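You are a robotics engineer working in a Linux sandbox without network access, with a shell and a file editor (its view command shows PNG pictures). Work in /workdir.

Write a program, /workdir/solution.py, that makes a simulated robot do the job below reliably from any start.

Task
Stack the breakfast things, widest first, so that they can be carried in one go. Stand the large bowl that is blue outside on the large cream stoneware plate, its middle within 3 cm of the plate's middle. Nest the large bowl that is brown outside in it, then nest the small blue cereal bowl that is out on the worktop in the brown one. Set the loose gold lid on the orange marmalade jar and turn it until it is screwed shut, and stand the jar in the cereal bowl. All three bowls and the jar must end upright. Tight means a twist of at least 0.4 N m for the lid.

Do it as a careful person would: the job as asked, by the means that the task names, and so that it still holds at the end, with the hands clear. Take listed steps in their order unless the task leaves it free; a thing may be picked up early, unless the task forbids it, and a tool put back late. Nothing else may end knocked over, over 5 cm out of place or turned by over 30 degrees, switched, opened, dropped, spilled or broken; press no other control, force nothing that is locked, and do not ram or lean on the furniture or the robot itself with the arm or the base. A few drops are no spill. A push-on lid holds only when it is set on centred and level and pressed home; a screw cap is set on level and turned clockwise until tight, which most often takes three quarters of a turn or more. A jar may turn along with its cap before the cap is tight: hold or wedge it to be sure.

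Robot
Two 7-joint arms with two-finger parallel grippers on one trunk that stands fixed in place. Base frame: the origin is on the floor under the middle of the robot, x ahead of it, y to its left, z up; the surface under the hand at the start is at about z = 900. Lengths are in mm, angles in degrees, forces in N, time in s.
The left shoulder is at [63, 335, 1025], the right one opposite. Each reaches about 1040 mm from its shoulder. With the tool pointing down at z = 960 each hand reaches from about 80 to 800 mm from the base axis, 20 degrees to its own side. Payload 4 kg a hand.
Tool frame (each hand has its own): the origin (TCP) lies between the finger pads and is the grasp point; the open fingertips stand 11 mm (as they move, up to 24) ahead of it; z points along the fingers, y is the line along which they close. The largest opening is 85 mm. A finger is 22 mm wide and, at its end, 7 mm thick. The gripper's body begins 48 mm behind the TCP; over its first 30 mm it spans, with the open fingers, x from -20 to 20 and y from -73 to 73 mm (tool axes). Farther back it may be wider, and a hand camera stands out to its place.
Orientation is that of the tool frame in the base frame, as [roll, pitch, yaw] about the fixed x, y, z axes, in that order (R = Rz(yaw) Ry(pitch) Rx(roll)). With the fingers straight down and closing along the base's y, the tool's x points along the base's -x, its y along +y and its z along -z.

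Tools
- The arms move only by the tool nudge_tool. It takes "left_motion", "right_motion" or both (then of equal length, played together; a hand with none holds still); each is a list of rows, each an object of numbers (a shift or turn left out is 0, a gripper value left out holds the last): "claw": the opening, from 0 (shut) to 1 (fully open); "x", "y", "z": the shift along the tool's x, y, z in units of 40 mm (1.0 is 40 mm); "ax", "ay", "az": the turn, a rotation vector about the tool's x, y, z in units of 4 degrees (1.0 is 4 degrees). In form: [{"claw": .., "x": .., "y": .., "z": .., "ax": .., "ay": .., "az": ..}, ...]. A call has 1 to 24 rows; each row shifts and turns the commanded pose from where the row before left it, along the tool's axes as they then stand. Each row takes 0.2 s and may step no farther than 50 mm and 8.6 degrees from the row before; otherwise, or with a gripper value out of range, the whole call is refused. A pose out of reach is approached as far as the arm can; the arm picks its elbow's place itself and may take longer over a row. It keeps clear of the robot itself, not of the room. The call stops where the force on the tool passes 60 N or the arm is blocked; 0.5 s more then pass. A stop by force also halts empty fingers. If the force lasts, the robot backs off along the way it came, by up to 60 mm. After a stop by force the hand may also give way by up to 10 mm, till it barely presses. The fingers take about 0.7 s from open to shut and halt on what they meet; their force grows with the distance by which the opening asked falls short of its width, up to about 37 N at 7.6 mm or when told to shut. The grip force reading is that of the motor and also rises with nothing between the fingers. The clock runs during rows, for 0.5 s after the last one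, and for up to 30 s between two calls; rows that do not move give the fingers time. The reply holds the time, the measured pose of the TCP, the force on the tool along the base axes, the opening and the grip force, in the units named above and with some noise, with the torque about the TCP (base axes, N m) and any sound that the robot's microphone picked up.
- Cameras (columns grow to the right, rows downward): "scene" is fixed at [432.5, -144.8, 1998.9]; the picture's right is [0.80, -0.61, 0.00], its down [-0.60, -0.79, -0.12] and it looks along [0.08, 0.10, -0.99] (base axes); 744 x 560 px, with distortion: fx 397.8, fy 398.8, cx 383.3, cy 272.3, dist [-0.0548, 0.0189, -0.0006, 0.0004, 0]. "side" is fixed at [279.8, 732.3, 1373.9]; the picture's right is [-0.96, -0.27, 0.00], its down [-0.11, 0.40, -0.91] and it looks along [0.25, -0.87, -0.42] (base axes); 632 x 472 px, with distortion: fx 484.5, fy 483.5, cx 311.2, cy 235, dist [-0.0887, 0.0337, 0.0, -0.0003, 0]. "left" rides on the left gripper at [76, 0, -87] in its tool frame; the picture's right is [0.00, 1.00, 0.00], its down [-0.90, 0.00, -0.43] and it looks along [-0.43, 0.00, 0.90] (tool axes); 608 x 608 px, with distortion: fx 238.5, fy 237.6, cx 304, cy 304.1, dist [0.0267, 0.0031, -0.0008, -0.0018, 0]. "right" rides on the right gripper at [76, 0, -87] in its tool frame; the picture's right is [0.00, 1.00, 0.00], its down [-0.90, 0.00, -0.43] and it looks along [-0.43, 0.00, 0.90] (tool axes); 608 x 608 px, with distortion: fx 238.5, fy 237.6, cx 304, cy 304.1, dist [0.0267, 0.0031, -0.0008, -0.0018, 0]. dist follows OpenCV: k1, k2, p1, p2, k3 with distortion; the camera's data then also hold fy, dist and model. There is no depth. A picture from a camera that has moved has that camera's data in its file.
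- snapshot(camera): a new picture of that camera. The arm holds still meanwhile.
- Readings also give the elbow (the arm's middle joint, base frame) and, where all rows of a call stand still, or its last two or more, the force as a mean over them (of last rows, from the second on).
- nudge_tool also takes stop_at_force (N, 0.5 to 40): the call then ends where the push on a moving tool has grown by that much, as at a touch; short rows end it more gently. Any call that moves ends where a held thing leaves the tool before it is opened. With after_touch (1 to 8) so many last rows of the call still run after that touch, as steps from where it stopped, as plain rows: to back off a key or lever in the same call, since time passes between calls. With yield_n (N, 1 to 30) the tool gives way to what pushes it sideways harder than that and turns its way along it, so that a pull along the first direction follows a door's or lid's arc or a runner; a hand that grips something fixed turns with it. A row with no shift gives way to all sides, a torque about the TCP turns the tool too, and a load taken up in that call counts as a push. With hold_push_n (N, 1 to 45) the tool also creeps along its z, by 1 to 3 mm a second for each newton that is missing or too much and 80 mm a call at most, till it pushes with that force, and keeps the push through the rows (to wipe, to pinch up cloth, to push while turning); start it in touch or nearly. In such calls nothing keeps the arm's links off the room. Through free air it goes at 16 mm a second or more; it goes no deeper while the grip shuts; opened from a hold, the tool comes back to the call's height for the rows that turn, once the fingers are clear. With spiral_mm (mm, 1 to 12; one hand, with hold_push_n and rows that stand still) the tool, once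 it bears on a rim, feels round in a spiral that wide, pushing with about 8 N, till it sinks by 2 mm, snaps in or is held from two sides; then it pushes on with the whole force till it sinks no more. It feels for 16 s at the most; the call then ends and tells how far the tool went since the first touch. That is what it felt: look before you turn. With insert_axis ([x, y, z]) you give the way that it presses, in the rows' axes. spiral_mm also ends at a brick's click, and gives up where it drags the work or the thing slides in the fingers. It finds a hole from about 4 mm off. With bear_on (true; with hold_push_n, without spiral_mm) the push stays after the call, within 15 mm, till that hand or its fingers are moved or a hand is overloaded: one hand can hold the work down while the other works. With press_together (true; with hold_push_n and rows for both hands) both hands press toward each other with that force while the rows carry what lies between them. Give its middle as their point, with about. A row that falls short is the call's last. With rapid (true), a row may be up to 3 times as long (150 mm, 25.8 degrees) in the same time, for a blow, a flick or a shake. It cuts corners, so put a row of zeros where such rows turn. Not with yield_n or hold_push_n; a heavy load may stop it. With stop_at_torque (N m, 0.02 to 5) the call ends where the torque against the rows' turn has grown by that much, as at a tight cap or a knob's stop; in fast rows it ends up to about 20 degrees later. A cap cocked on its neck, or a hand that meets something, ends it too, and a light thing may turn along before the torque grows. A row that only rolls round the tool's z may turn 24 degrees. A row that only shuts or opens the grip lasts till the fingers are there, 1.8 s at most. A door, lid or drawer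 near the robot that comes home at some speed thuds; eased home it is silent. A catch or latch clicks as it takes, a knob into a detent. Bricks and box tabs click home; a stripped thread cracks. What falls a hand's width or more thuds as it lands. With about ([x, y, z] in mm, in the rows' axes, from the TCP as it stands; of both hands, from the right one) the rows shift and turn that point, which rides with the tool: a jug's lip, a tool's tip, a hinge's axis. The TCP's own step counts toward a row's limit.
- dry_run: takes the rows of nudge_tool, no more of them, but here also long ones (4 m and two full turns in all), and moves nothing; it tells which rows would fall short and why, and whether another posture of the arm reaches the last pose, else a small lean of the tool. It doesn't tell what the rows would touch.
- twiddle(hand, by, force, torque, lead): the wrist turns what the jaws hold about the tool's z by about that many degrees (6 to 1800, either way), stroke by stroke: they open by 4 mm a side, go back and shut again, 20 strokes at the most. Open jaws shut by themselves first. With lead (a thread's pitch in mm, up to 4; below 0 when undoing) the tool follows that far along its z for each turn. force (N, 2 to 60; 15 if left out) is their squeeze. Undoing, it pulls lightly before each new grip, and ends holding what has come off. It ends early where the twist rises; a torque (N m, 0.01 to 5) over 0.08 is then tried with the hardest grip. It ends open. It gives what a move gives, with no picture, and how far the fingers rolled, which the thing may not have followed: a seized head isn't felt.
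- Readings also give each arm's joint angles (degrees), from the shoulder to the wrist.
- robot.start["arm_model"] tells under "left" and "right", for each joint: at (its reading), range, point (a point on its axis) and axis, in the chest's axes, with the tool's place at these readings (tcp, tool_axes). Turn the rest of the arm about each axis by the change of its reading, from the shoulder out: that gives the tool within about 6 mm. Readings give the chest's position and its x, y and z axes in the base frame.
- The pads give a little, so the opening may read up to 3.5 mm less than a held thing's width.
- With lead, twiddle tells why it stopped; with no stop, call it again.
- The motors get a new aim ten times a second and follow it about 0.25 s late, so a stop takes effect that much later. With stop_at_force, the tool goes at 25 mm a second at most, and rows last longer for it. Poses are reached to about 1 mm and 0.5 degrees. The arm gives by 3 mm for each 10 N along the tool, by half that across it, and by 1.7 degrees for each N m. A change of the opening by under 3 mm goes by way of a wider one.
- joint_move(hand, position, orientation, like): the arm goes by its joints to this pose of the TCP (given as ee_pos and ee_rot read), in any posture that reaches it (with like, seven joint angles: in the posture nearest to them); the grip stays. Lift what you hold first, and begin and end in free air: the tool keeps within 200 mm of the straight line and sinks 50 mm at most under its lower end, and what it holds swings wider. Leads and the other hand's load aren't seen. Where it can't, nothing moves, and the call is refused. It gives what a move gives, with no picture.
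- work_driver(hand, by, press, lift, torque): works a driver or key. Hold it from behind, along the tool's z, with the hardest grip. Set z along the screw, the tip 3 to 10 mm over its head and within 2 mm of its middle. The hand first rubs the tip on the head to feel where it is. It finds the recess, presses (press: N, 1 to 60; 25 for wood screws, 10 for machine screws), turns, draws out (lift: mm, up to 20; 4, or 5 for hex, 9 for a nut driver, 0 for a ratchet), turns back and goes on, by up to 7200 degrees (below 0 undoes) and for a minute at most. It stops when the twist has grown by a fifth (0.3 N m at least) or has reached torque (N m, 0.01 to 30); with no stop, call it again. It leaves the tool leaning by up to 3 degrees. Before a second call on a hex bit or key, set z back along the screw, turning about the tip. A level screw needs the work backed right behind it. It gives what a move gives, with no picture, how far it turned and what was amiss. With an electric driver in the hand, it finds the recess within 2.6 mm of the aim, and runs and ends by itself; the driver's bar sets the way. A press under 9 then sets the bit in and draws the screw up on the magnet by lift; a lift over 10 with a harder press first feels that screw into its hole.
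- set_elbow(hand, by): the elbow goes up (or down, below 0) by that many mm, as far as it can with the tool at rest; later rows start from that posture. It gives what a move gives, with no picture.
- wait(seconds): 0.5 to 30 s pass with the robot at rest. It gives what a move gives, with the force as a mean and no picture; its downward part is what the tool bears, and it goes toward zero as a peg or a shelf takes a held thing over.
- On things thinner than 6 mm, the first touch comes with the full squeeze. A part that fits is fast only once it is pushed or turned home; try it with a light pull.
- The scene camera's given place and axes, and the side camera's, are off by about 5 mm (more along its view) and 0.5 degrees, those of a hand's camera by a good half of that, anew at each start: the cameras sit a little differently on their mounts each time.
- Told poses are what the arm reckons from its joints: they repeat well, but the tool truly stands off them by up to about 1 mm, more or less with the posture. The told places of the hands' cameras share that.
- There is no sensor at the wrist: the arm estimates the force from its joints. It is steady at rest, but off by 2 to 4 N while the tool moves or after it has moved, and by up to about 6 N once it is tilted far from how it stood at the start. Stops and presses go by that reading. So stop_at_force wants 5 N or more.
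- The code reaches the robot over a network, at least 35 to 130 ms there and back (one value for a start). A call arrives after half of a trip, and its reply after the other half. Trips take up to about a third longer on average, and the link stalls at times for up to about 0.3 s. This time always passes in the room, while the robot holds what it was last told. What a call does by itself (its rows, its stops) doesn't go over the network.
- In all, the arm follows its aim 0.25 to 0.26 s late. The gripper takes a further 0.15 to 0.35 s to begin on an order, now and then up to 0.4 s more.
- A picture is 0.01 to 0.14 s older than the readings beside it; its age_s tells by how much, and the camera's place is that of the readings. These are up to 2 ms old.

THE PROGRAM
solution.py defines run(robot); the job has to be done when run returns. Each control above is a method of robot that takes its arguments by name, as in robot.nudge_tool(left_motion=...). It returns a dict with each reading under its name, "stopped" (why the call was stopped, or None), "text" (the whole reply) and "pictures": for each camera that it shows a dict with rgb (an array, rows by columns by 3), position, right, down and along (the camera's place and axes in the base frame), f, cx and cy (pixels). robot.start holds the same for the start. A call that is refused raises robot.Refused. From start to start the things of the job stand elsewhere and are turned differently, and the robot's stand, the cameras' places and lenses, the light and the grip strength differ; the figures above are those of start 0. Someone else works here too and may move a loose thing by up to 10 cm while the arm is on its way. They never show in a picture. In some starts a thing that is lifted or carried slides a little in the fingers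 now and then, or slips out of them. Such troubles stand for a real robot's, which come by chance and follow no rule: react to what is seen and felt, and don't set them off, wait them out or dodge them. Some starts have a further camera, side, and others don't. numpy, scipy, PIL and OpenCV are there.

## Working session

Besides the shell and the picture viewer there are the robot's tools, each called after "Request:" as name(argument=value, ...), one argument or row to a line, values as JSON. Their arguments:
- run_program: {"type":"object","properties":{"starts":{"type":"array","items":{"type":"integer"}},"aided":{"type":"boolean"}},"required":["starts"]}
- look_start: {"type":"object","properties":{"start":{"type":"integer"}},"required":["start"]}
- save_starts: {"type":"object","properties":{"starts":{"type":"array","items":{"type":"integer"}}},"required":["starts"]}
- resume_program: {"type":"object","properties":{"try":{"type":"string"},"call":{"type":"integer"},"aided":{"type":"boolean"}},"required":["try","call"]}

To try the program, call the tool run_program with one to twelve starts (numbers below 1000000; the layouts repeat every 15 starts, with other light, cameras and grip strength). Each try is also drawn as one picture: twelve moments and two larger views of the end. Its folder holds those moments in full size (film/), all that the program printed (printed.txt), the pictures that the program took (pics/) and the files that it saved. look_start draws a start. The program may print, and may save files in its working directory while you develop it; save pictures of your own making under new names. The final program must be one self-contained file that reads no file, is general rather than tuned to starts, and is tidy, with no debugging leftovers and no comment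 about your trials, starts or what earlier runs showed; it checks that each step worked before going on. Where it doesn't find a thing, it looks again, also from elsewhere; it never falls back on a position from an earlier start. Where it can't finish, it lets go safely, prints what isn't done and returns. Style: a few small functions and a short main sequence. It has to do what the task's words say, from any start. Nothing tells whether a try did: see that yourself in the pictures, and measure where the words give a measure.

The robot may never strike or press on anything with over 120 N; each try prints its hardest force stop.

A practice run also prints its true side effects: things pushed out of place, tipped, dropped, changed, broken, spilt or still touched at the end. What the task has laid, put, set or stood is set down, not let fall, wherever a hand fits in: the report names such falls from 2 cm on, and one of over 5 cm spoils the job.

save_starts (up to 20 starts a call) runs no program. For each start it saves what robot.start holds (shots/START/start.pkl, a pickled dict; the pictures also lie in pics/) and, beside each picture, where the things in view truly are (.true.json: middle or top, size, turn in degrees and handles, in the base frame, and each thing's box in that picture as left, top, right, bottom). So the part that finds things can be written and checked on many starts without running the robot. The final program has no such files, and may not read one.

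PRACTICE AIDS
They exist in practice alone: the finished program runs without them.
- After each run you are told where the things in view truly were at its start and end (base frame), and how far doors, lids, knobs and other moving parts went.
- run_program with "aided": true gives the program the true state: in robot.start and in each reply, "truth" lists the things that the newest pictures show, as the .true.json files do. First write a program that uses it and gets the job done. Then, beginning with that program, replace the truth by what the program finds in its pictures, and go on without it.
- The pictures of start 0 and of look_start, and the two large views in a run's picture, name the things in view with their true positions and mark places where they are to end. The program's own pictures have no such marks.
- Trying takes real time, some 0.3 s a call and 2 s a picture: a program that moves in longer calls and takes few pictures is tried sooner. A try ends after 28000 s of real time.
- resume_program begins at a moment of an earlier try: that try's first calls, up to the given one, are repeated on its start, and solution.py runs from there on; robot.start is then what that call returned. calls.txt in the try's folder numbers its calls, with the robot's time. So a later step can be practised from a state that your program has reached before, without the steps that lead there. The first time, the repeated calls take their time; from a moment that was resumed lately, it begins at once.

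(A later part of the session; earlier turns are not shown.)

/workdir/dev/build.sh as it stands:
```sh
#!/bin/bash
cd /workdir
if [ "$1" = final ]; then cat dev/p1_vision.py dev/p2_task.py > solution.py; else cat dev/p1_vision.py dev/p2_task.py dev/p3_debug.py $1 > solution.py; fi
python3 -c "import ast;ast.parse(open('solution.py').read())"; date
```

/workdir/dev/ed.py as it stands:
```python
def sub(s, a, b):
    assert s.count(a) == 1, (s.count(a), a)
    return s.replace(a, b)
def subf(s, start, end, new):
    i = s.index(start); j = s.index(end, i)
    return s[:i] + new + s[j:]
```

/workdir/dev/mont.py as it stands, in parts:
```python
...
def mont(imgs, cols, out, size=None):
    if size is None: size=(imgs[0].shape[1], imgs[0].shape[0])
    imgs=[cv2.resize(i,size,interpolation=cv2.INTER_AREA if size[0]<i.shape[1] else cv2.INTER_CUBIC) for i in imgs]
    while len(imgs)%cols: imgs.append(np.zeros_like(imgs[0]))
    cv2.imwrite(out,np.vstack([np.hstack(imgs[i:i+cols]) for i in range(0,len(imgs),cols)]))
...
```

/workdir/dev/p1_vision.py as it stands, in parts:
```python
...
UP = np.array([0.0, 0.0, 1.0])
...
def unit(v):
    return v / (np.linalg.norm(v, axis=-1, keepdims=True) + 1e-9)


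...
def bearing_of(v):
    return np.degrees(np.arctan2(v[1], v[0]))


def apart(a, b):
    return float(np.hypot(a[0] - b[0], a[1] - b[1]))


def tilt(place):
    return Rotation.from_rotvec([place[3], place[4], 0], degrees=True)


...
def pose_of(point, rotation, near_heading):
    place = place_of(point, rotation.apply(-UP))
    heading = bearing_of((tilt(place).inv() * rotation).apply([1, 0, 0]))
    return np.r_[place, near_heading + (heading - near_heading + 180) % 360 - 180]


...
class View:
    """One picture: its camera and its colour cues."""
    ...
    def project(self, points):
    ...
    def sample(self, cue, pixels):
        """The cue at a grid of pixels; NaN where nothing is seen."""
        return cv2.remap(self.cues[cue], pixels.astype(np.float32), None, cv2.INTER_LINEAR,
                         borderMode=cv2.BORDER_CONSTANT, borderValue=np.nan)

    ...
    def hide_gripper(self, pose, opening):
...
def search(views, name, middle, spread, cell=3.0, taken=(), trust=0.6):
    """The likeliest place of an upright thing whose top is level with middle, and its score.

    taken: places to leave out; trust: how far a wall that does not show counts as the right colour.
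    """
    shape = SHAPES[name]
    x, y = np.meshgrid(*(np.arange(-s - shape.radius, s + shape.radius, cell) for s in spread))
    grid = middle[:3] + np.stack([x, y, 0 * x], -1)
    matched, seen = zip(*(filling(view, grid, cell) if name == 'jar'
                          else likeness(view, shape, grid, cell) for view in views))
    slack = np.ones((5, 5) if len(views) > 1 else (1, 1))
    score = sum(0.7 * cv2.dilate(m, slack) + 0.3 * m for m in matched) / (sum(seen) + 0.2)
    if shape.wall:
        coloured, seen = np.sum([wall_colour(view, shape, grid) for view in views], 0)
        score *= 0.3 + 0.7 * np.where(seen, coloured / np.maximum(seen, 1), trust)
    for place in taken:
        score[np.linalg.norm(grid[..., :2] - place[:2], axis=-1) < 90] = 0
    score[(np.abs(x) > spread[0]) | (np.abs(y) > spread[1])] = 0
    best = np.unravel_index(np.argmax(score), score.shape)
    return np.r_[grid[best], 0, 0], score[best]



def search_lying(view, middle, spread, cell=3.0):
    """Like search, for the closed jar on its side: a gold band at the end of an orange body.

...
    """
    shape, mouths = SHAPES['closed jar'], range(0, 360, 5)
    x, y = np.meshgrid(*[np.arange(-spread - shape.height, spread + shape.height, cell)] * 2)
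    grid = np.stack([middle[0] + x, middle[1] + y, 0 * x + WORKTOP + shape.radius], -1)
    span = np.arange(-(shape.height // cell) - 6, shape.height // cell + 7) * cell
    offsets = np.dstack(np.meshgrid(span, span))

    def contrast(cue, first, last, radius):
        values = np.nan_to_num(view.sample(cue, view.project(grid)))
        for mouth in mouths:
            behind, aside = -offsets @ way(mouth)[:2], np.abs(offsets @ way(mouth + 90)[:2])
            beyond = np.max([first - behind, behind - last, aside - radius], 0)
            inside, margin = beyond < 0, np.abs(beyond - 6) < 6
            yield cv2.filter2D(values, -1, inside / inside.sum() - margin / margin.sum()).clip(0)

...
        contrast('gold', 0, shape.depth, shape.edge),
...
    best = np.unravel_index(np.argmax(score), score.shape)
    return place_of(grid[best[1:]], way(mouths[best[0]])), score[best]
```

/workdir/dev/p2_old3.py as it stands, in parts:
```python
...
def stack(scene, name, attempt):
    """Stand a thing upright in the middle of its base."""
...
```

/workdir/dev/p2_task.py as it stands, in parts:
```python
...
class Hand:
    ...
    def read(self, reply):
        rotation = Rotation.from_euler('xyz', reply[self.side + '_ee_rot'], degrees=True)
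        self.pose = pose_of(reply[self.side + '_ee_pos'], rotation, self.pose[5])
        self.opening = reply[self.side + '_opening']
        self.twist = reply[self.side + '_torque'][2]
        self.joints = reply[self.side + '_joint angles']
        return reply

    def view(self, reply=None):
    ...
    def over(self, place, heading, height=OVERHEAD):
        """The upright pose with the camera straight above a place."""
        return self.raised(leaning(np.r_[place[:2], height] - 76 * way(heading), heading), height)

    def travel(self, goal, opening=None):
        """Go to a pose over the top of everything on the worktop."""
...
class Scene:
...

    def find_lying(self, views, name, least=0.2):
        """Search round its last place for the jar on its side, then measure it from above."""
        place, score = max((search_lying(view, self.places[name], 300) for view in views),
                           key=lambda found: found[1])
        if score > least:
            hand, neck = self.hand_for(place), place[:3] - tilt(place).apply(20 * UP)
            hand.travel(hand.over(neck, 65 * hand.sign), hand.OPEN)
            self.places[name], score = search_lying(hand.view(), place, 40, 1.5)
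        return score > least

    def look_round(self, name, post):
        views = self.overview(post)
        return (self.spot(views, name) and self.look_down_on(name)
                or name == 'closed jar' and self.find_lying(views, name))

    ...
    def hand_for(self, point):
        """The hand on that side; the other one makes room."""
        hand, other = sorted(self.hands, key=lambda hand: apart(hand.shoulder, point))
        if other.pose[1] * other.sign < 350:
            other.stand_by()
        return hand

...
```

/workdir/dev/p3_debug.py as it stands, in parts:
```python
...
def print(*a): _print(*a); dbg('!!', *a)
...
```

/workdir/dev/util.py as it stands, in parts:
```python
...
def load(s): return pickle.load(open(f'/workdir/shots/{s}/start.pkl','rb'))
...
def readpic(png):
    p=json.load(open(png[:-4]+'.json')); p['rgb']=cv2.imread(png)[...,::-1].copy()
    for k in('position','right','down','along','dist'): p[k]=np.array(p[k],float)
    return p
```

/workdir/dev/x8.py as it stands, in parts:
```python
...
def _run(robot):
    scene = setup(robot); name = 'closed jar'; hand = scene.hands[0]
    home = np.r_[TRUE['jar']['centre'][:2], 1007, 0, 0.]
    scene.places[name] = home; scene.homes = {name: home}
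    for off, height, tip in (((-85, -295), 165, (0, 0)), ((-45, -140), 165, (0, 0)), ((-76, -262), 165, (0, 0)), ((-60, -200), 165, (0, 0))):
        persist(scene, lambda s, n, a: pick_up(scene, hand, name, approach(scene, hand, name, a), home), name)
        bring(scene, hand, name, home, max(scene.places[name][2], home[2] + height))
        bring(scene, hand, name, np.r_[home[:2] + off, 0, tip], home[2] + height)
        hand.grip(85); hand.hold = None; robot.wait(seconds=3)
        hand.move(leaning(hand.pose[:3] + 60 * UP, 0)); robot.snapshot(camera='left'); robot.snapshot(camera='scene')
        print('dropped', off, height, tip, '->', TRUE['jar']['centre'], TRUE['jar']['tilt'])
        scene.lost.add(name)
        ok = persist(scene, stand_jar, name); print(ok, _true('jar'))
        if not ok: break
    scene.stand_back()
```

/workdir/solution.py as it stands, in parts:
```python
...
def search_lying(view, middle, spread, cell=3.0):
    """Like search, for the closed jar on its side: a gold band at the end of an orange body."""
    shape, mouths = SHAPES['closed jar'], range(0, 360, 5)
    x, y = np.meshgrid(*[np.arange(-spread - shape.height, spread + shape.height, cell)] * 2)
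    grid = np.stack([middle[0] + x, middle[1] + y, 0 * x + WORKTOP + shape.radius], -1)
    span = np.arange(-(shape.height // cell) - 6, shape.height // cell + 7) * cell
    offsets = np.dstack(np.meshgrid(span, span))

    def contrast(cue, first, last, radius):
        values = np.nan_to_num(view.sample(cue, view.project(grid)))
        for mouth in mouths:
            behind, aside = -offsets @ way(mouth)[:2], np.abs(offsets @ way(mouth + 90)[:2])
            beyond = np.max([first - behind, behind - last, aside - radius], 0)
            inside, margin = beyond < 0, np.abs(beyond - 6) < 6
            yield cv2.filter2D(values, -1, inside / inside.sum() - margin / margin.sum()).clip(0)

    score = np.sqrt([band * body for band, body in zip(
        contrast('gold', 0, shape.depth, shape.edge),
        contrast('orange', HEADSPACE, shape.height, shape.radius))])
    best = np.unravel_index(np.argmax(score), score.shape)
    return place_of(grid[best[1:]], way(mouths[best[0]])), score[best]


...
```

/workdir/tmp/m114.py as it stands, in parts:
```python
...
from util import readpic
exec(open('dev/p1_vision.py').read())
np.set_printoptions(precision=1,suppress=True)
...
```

View /workdir/tmp/ov.png

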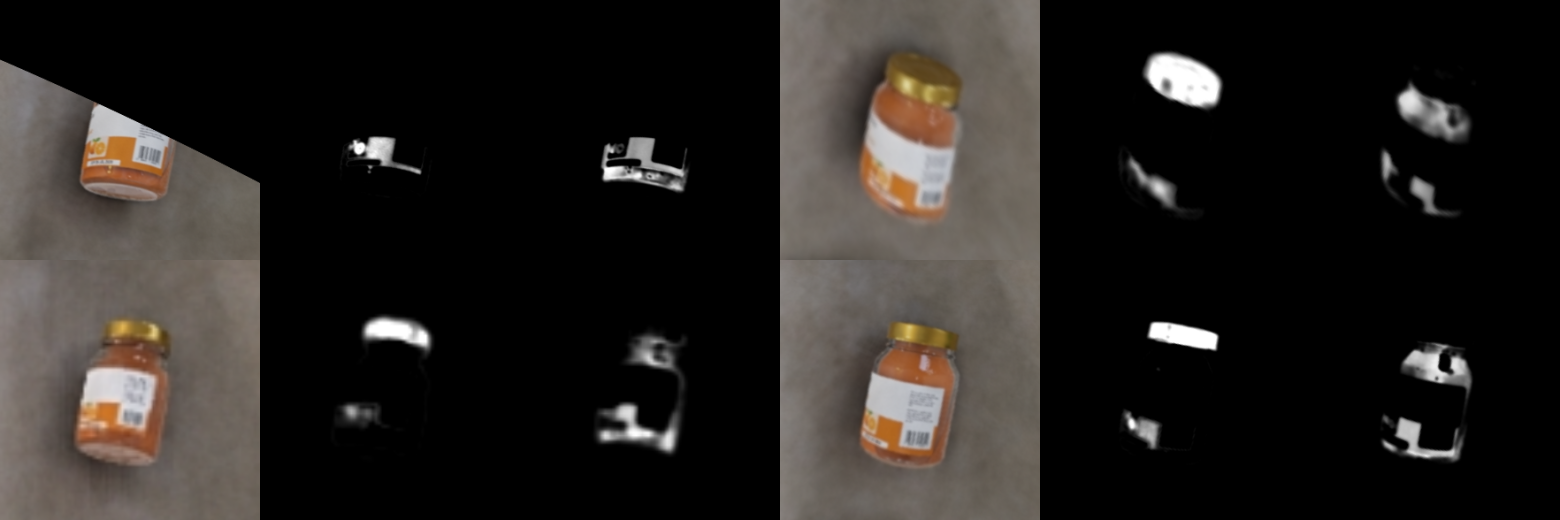

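```bash
cd /workdir; python3 - <<'E'
import sys; sys.path.insert(0,'dev')
from ed import *
s=open('dev/p1_vision.py').read()
s=subf(s,"    score = np.sqrt([band * body","    best = np.unravel_index(np.argmax(score), score.shape)\n    return place_of",'''    score = np.array([band * body ** 0.25 for band, body in zip(
        contrast('gold', 0, shape.depth, shape.edge),
        contrast('orange', shape.depth, shape.height, shape.radius))])
''')
s=sub(s,'''    """Like search, for the closed jar on its side: a gold band at the end of an orange body."""
''','''    """Like search, for the closed jar on its side: a gold band at the end of an orange body.

    The body counts for little, as the label may cover most of it.
    """
''')
open('dev/p1_vision.py','w').write(s)
E
cat > dev/tl.py <<'E'
import sys,glob,pickle; sys.path.insert(0,'dev')
from util import readpic; from mont import mont
from p1_vision import *
from multiprocessing import Pool
cv2.setNumThreads(1)
def job(a):
    f,e,j,l=a; p=readpic(f); v=View(p); cam=e['cams'][0]
    if cam in('left','right'):
        v.hide_gripper(pose_of(e[cam+'_ee_pos'],Rotation.from_euler('xyz',e[cam+'_ee_rot'],degrees=True),0),e[cam+'_opening'])
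    lying=abs(l[2]-j[2])<10; top=l+7*unit(l-j); above=lying and apart(v.eye,top)<45 and v.eye[2]<1230
    q,s=search_lying(v,top,40,1.5) if above else search_lying(v,[460,230],300)
    err=apart(q,top); da=(bearing_of(tilt(q).apply(UP))-bearing_of(l-j)+180)%360-180
    x,y=np.meshgrid(*[np.arange(-75,75,1.)]*2); px=v.project(np.stack([j[0]+x,j[1]-y,0*x+936],-1)).astype(np.float32)
    im=[cv2.remap(p['rgb'][...,::-1].copy(),px,None,1),cv2.cvtColor((255*np.nan_to_num(v.sample('gold',px))).astype(np.uint8),cv2.COLOR_GRAY2BGR)] if above else []
    return ('above' if above else 'lying '+cam if lying else 'none',f[5:8]+f.split('/')[-1][:3],round(float(s),2),round(err),round(da)),im
J=[]
for r in sys.argv[1:]:
    d=glob.glob(f'runs/{r}_*')[0]; L=pickle.load(open(d+'/log.pkl','rb')); L=[e for e in L if e['call']>0]
    F=sorted(glob.glob(d+'/pics/*.png'))[-len(L):]; T={}
    for f,e in zip(F,L):
        T.update({o['name']:np.array(o['centre'],float) for o in e['truth'] if 'centre' in o})
        if 'lid' in T: J.append((f,e,T['orange marmalade jar'],T['lid']))
R=Pool(4).map(job,J)
for k in('above','lying left','lying scene','lying right'): print(k,[r[1:] for r,_ in R if r[0]==k])
print('none',sorted([r[2:0:-1] for r,_ in R if r[0]=='none'])[::-1][:15])
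mont([i for _,im in R for i in im],10,'tmp/ov.png',(150,150))
E
python3 dev/tl.py 040 041 042 043 045
```

```text
multiprocessing.pool.RemoteTraceback: 
"""
Traceback (most recent call last):
  File "/workdir/dev/tl.py", line 9, in job
    v.hide_gripper(pose_of(e[cam+'_ee_pos'],Rotation.from_euler('xyz',e[cam+'_ee_rot'],degrees=True),0),e[cam+'_opening'])
                           ~^^^^^^^^^^^^^^^
KeyError: 'left_ee_pos'
"""

The above exception was the direct cause of the following exception:

Traceback (most recent call last):
  File "/workdir/dev/tl.py", line 23, in <module>
    R=Pool(4).map(job,J)
KeyError: 'left_ee_pos'
```

View /workdir/tmp/ov.png

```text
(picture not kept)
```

```bash
cd /workdir; cp dev/final_036.py solution.py; python3 - <<'E'
import sys; sys.path.insert(0,'dev')
from ed import *
s=open('dev/tl.py').read()
s=subf(s,"    if cam in('left','right'):","    lying=abs","")
open('dev/tl.py','w').write(s)
E
python3 dev/tl.py 040 041 042 043 045
```

```text
above [('040277', 0.64, 2, -1), ('040333', 0.73, 2, -3), ('041277', 0.63, 2, -1), ('041301', 0.67, 2, 0), ('042272', 0.64, 2, 0), ('042328', 0.71, 2, 0), ('042385', 0.65, 2, 0), ('042440', 0.65, 2, -1), ('043379', 0.56, 2, 1), ('045343', 0.57, 2, 1)]
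lying left [('040269', 0.49, 10, 4), ('040272', 0.51, 7, 4), ('040326', 0.43, 14, 2), ('040328', 0.47, 10, 12), ('041269', 0.49, 10, 4), ('041272', 0.54, 7, 4), ('041287', 0.03, 209, -101), ('041294', 0.64, 1, 0), ('041296', 0.47, 8, 0), ('042265', 0.61, 6, -5), ('042267', 0.62, 4, 0), ('042321', 0.58, 12, 0), ('042323', 0.44, 21, -15), ('042377', 0.55, 10, 0), ('042380', 0.63, 7, 5), ('042433', 0.4, 19, -16), ('042435', 0.42, 9, -21), ('042484', 0.43, 11, -4), ('042488', 0.45, 11, -4), ('042493', 0.46, 11, -4), ('042498', 0.46, 11, -4), ('042504', 0.47, 11, -4), ('042511', 0.38, 19, -4), ('042513', 0.19, 31, 1), ('042518', 0.55, 7, 1), ('043367', 0.48, 8, -4), ('043371', 0.26, 62, 26), ('043374', 0.53, 2, 1), ('045330', 0.45, 8, -4), ('045336', 0.19, 65, 16), ('045338', 0.33, 7, -14)]
lying scene [('040266', 0.23, 17, -16), ('040274', 0.46, 16, -1), ('040330', 0.65, 11, -3), ('041266', 0.23, 17, -16), ('041274', 0.46, 16, -1), ('041298', 0.46, 15, 0), ('042269', 0.63, 7, 0), ('042325', 0.62, 3, 0), ('042382', 0.52, 4, 0), ('042437', 0.54, 2, -1), ('042515', 0.53, 6, 1), ('043368', 0.02, 259, -144), ('043376', 0.47, 2, 1), ('045331', 0.08, 188, -79), ('045340', 0.46, 3, 1)]
lying right [('040267', 0.08, 45, 64), ('040273', 0.08, 45, 64), ('040329', 0.07, 361, -78), ('041267', 0.08, 45, 64), ('041273', 0.08, 45, 64), ('041297', 0.06, 548, 170), ('042268', 0.2, 42, 5), ('042324', 0.01, 221, -10), ('042381', 0.0, 383, -100), ('042436', 0.07, 76, -16), ('042514', 0.0, 317, -59), ('043375', 0.0, 435, -139), ('045339', 0.04, 70, 31)]
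none [(0.36, '045508'), (0.35, '045483'), (0.35, '045457'), (0.33, '045382'), (0.32, '045407'), (0.31, '045432'), (0.29, '042399'), (0.28, '045309'), (0.28, '043428'), (0.28, '042453'), (0.28, '042285'), (0.27, '043292'), (0.26, '043346'), (0.26, '040349'), (0.25, '042533')]
```

View /workdir/tmp/ov.png

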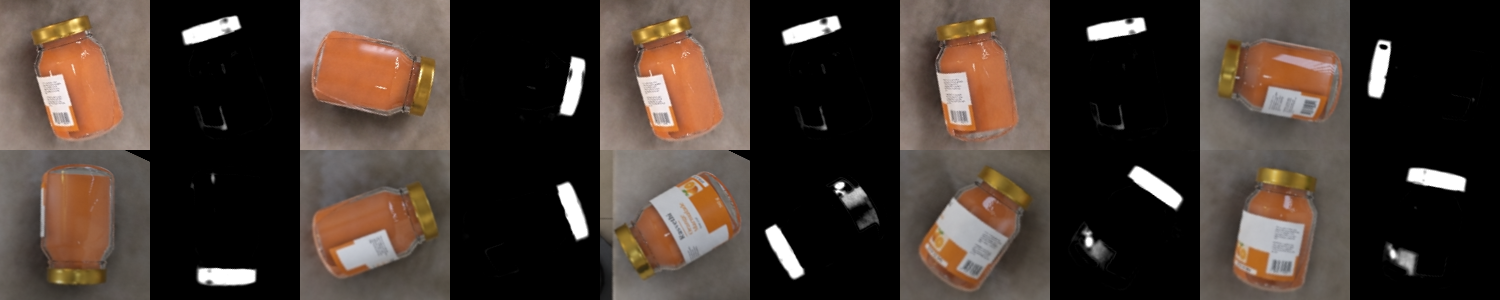

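```bash
cd /workdir; python3 - <<'E'
import sys; sys.path.insert(0,'dev')
from ed import *
s=open('dev/p2_task.py').read()
s=subf(s,"    def find_lying(","    def look_round",'''    def find_lying(self, views, name):
        """Search round its last place for the jar on its side, then measure it from above."""
        place, score = max((search_lying(view, self.places[name], 300) for view in views),
                           key=lambda found: found[1])
        if score < 0.3:
            return False
        hand, neck = self.hand_for(place), place[:3] - tilt(place).apply(10 * UP)
        hand.travel(hand.over(neck, 65 * hand.sign), hand.OPEN)
        self.places[name], score = search_lying(hand.view(), place, 40, 1.5)
        return score > 0.42

''')
open('dev/p2_task.py','w').write(s)
s=open('dev/x8.py').read()
s=sub(s,"((-85, -295), 165, (0, 0)), ","((-25, -90), 165, (0, 0)), ")
open('dev/x8.py','w').write(s)
E
dev/build.sh dev/x8.py
```

```text
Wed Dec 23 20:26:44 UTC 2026
```

Request:
resume_program(
  try="036_start30016",
  call=199,
  aided=true,
)

```text
start 30016: the program ran to its end; ended at 846 s after 310 calls; force stops 0; side effects: jam jar tipped; jam jar was dropped, not set down; orange marmalade jar was let fall 11 cm into its place; picture: runs/046_start30016/film.png
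truly, at the start (base frame, mm): serving bowl middle [457.0, 231.0, 950.0], turned -91.0 degrees; large stoneware plate middle [427.0, -60.0, 912.0], turned 85.0 degrees; serving bowl middle [411.0, -441.0, 950.0], turned 9.0 degrees; serving bowl top [457.0, 231.0, 908.0], turned -91.0 degrees; cereal bowl middle [793.0, 174.0, 934.0], turned -88.0 degrees; serving bowl brown top [411.0, -441.0, 908.0], turned 9.0 degrees; orange marmalade jar middle [630.0, 40.0, 951.0], turned -90.0 degrees; dirty bowl top [793.0, 174.0, 908.0], turned -88.0 degrees; lid middle [630.0, 180.0, 907.0], turned -90.0 degrees; mug middle [400.0, 432.0, 947.0], turned -90.0 degrees
truly, at the end (base frame, mm): serving bowl middle [424.0, -51.0, 958.0], turned -95.0 degrees; large stoneware plate middle [427.0, -60.0, 912.0], turned 85.0 degrees; serving bowl middle [423.0, -52.0, 987.0], turned 32.0 degrees; cereal bowl middle [422.0, -63.0, 979.0], turned -110.0 degrees; orange marmalade jar middle [422.0, -65.0, 1002.0], turned -174.0 degrees; mug middle [400.0, 432.0, 947.0], turned -90.0 degrees; lid middle [416.0, -109.0, 1019.0], turned -31.0 degrees; notepad middle [597.0, -420.0, 904.0], turned -90.0 degrees; sink plug middle [580.0, 495.0, 914.0], turned -90.0 degrees; mug middle [625.0, -590.0, 947.0], turned -120.0 degrees
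truly, parts that move: top drawer slides from 0 (shut) to 575 (open) mm: 0 at the start, 0 to 0 on the way, 0 at the end; washing-up liquid flip lid turns from 0 (shut) to 150 (open) degrees: -0 at the start, -0 to -0 on the way, -0 at the end
dropped (-25, -90) 165 (0, 0) -> [541.0, 267.0, 936.0] 90
True TRUE [ 421  -50 1004] top 1055.5 tilt 1 yaw -124.0
dropped (-45, -140) 165 (0, 0) -> [505.0, 212.0, 936.0] 90
True TRUE [ 421  -50 1004] top 1055.5 tilt 1 yaw -155.0
dropped (-76, -262) 165 (0, 0) -> [422.0, -65.0, 1002.0] 69
Trouble: the closed jar is nowhere to be seen
Trouble: the closed jar is nowhere to be seen
Trouble: the closed jar is nowhere to be seen
Trouble: the closed jar is nowhere to be seen
Trouble: the closed jar is nowhere to be seen
Trouble: the closed jar is nowhere to be seen
Trouble: the closed jar is nowhere to be seen
False TRUE [ 422  -65 1002] top 1053.5 tilt 69 yaw -174.0
```

```bash
cd /workdir; dev/build.sh final; cp solution.py dev/final_047.py; md5sum solution.py; wc -l solution.py; awk 'length>100' solution.py; grep -n -i "truth\|dbg\|pickle\|open(\|DEBUG" solution.py; python3 -m pyflakes solution.py 2>&1 | head -3; diff dev/final_036.py solution.py
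```

```text
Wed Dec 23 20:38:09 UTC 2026
cdcfd695df2b8c70dac715bc43854915  solution.py
1071 solution.py
python3.13: No module named pyflakes
333a334,359
> def search_lying(view, middle, spread, cell=3.0):
>     """Like search, for the closed jar on its side: a gold band at the end of an orange body.
> 
>     The body counts for little, as the label may cover most of it.
>     """
>     shape, mouths = SHAPES['closed jar'], range(0, 360, 5)
>     x, y = np.meshgrid(*[np.arange(-spread - shape.height, spread + shape.height, cell)] * 2)
>     grid = np.stack([middle[0] + x, middle[1] + y, 0 * x + WORKTOP + shape.radius], -1)
>     span = np.arange(-(shape.height // cell) - 6, shape.height // cell + 7) * cell
>     offsets = np.dstack(np.meshgrid(span, span))
> 
>     def contrast(cue, first, last, radius):
>         values = np.nan_to_num(view.sample(cue, view.project(grid)))
>         for mouth in mouths:
>             behind, aside = -offsets @ way(mouth)[:2], np.abs(offsets @ way(mouth + 90)[:2])
>             beyond = np.max([first - behind, behind - last, aside - radius], 0)
>             inside, margin = beyond < 0, np.abs(beyond - 6) < 6
>             yield cv2.filter2D(values, -1, inside / inside.sum() - margin / margin.sum()).clip(0)
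> 
>     score = np.array([band * body ** 0.25 for band, body in zip(
>         contrast('gold', 0, shape.depth, shape.edge),
>         contrast('orange', shape.depth, shape.height, shape.radius))])
>     best = np.unravel_index(np.argmax(score), score.shape)
>     return place_of(grid[best[1:]], way(mouths[best[0]])), score[best]
> 
> 
511a538,553
>     def find_lying(self, views, name):
>         """Search round its last place for the jar on its side, then measure it from above."""
>         place, score = max((search_lying(view, self.places[name], 300) for view in views),
>                            key=lambda found: found[1])
>         if score < 0.3:
>             return False
>         hand, neck = self.hand_for(place), place[:3] - tilt(place).apply(10 * UP)
>         hand.travel(hand.over(neck, 65 * hand.sign), hand.OPEN)
>         self.places[name], score = search_lying(hand.view(), place, 40, 1.5)
>         return score > 0.42
> 
>     def look_round(self, name, post):
>         views = self.overview(post)
>         return (self.spot(views, name) and self.look_down_on(name)
>                 or name == 'closed jar' and self.find_lying(views, name))
> 
513a556
>         posts = (360, 370), (480, 220), (300, 480)
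516,517c559
<                     or any(self.spot(self.overview(post), name) and self.look_down_on(name)
<                            for post in ((360, 370), (480, 220), (300, 480)))):
---
>                     or any(self.look_round(name, post) for post in posts)):
952a995,1015
> def right_jar(scene, name):
>     """Take the lying jar round its middle and stand it where it stood, the arm beside the stack."""
>     place, home = scene.places[name], scene.homes[name]
>     hand, mouth = scene.hand_for(home), bearing_of(tilt(place).apply(UP))
>     ahead = bearing_of(place[:3] - hand.shoulder)
>     pose = leaning(place[:3] - 53 * way(mouth), ahead + (mouth - ahead) % 360 - 180, 22, mouth)
>     hand.travel(leaning(pose[:3] + 120 * UP, pose[5]), hand.OPEN)
>     hand.reach_round(pose, name)
>     hand.grip(0)
>     hand.taken_from, hand.hold = home, hand.opening
>     height = scene.hurdle(name, home) + 88
>     for point in (pose, home):
>         carry(scene, hand, name, np.r_[point[:2], height, pose[3:]], 100)
>     beside = bearing_of(scene.places['plate'] - home) - 40 * hand.sign
>     carry(scene, hand, name, leaning(np.r_[home[:2], WORKTOP + 88], beside, 63, beside))
>     put_back(scene, hand, name)
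>     let_go(hand, name)
>     if not scene.look_down_on(name):
>         raise Trouble('the jar did not stay upright')
> 
> 
954a1018,1019
>     if slant(scene.places[name]) > 45:
>         right_jar(scene, name)
```

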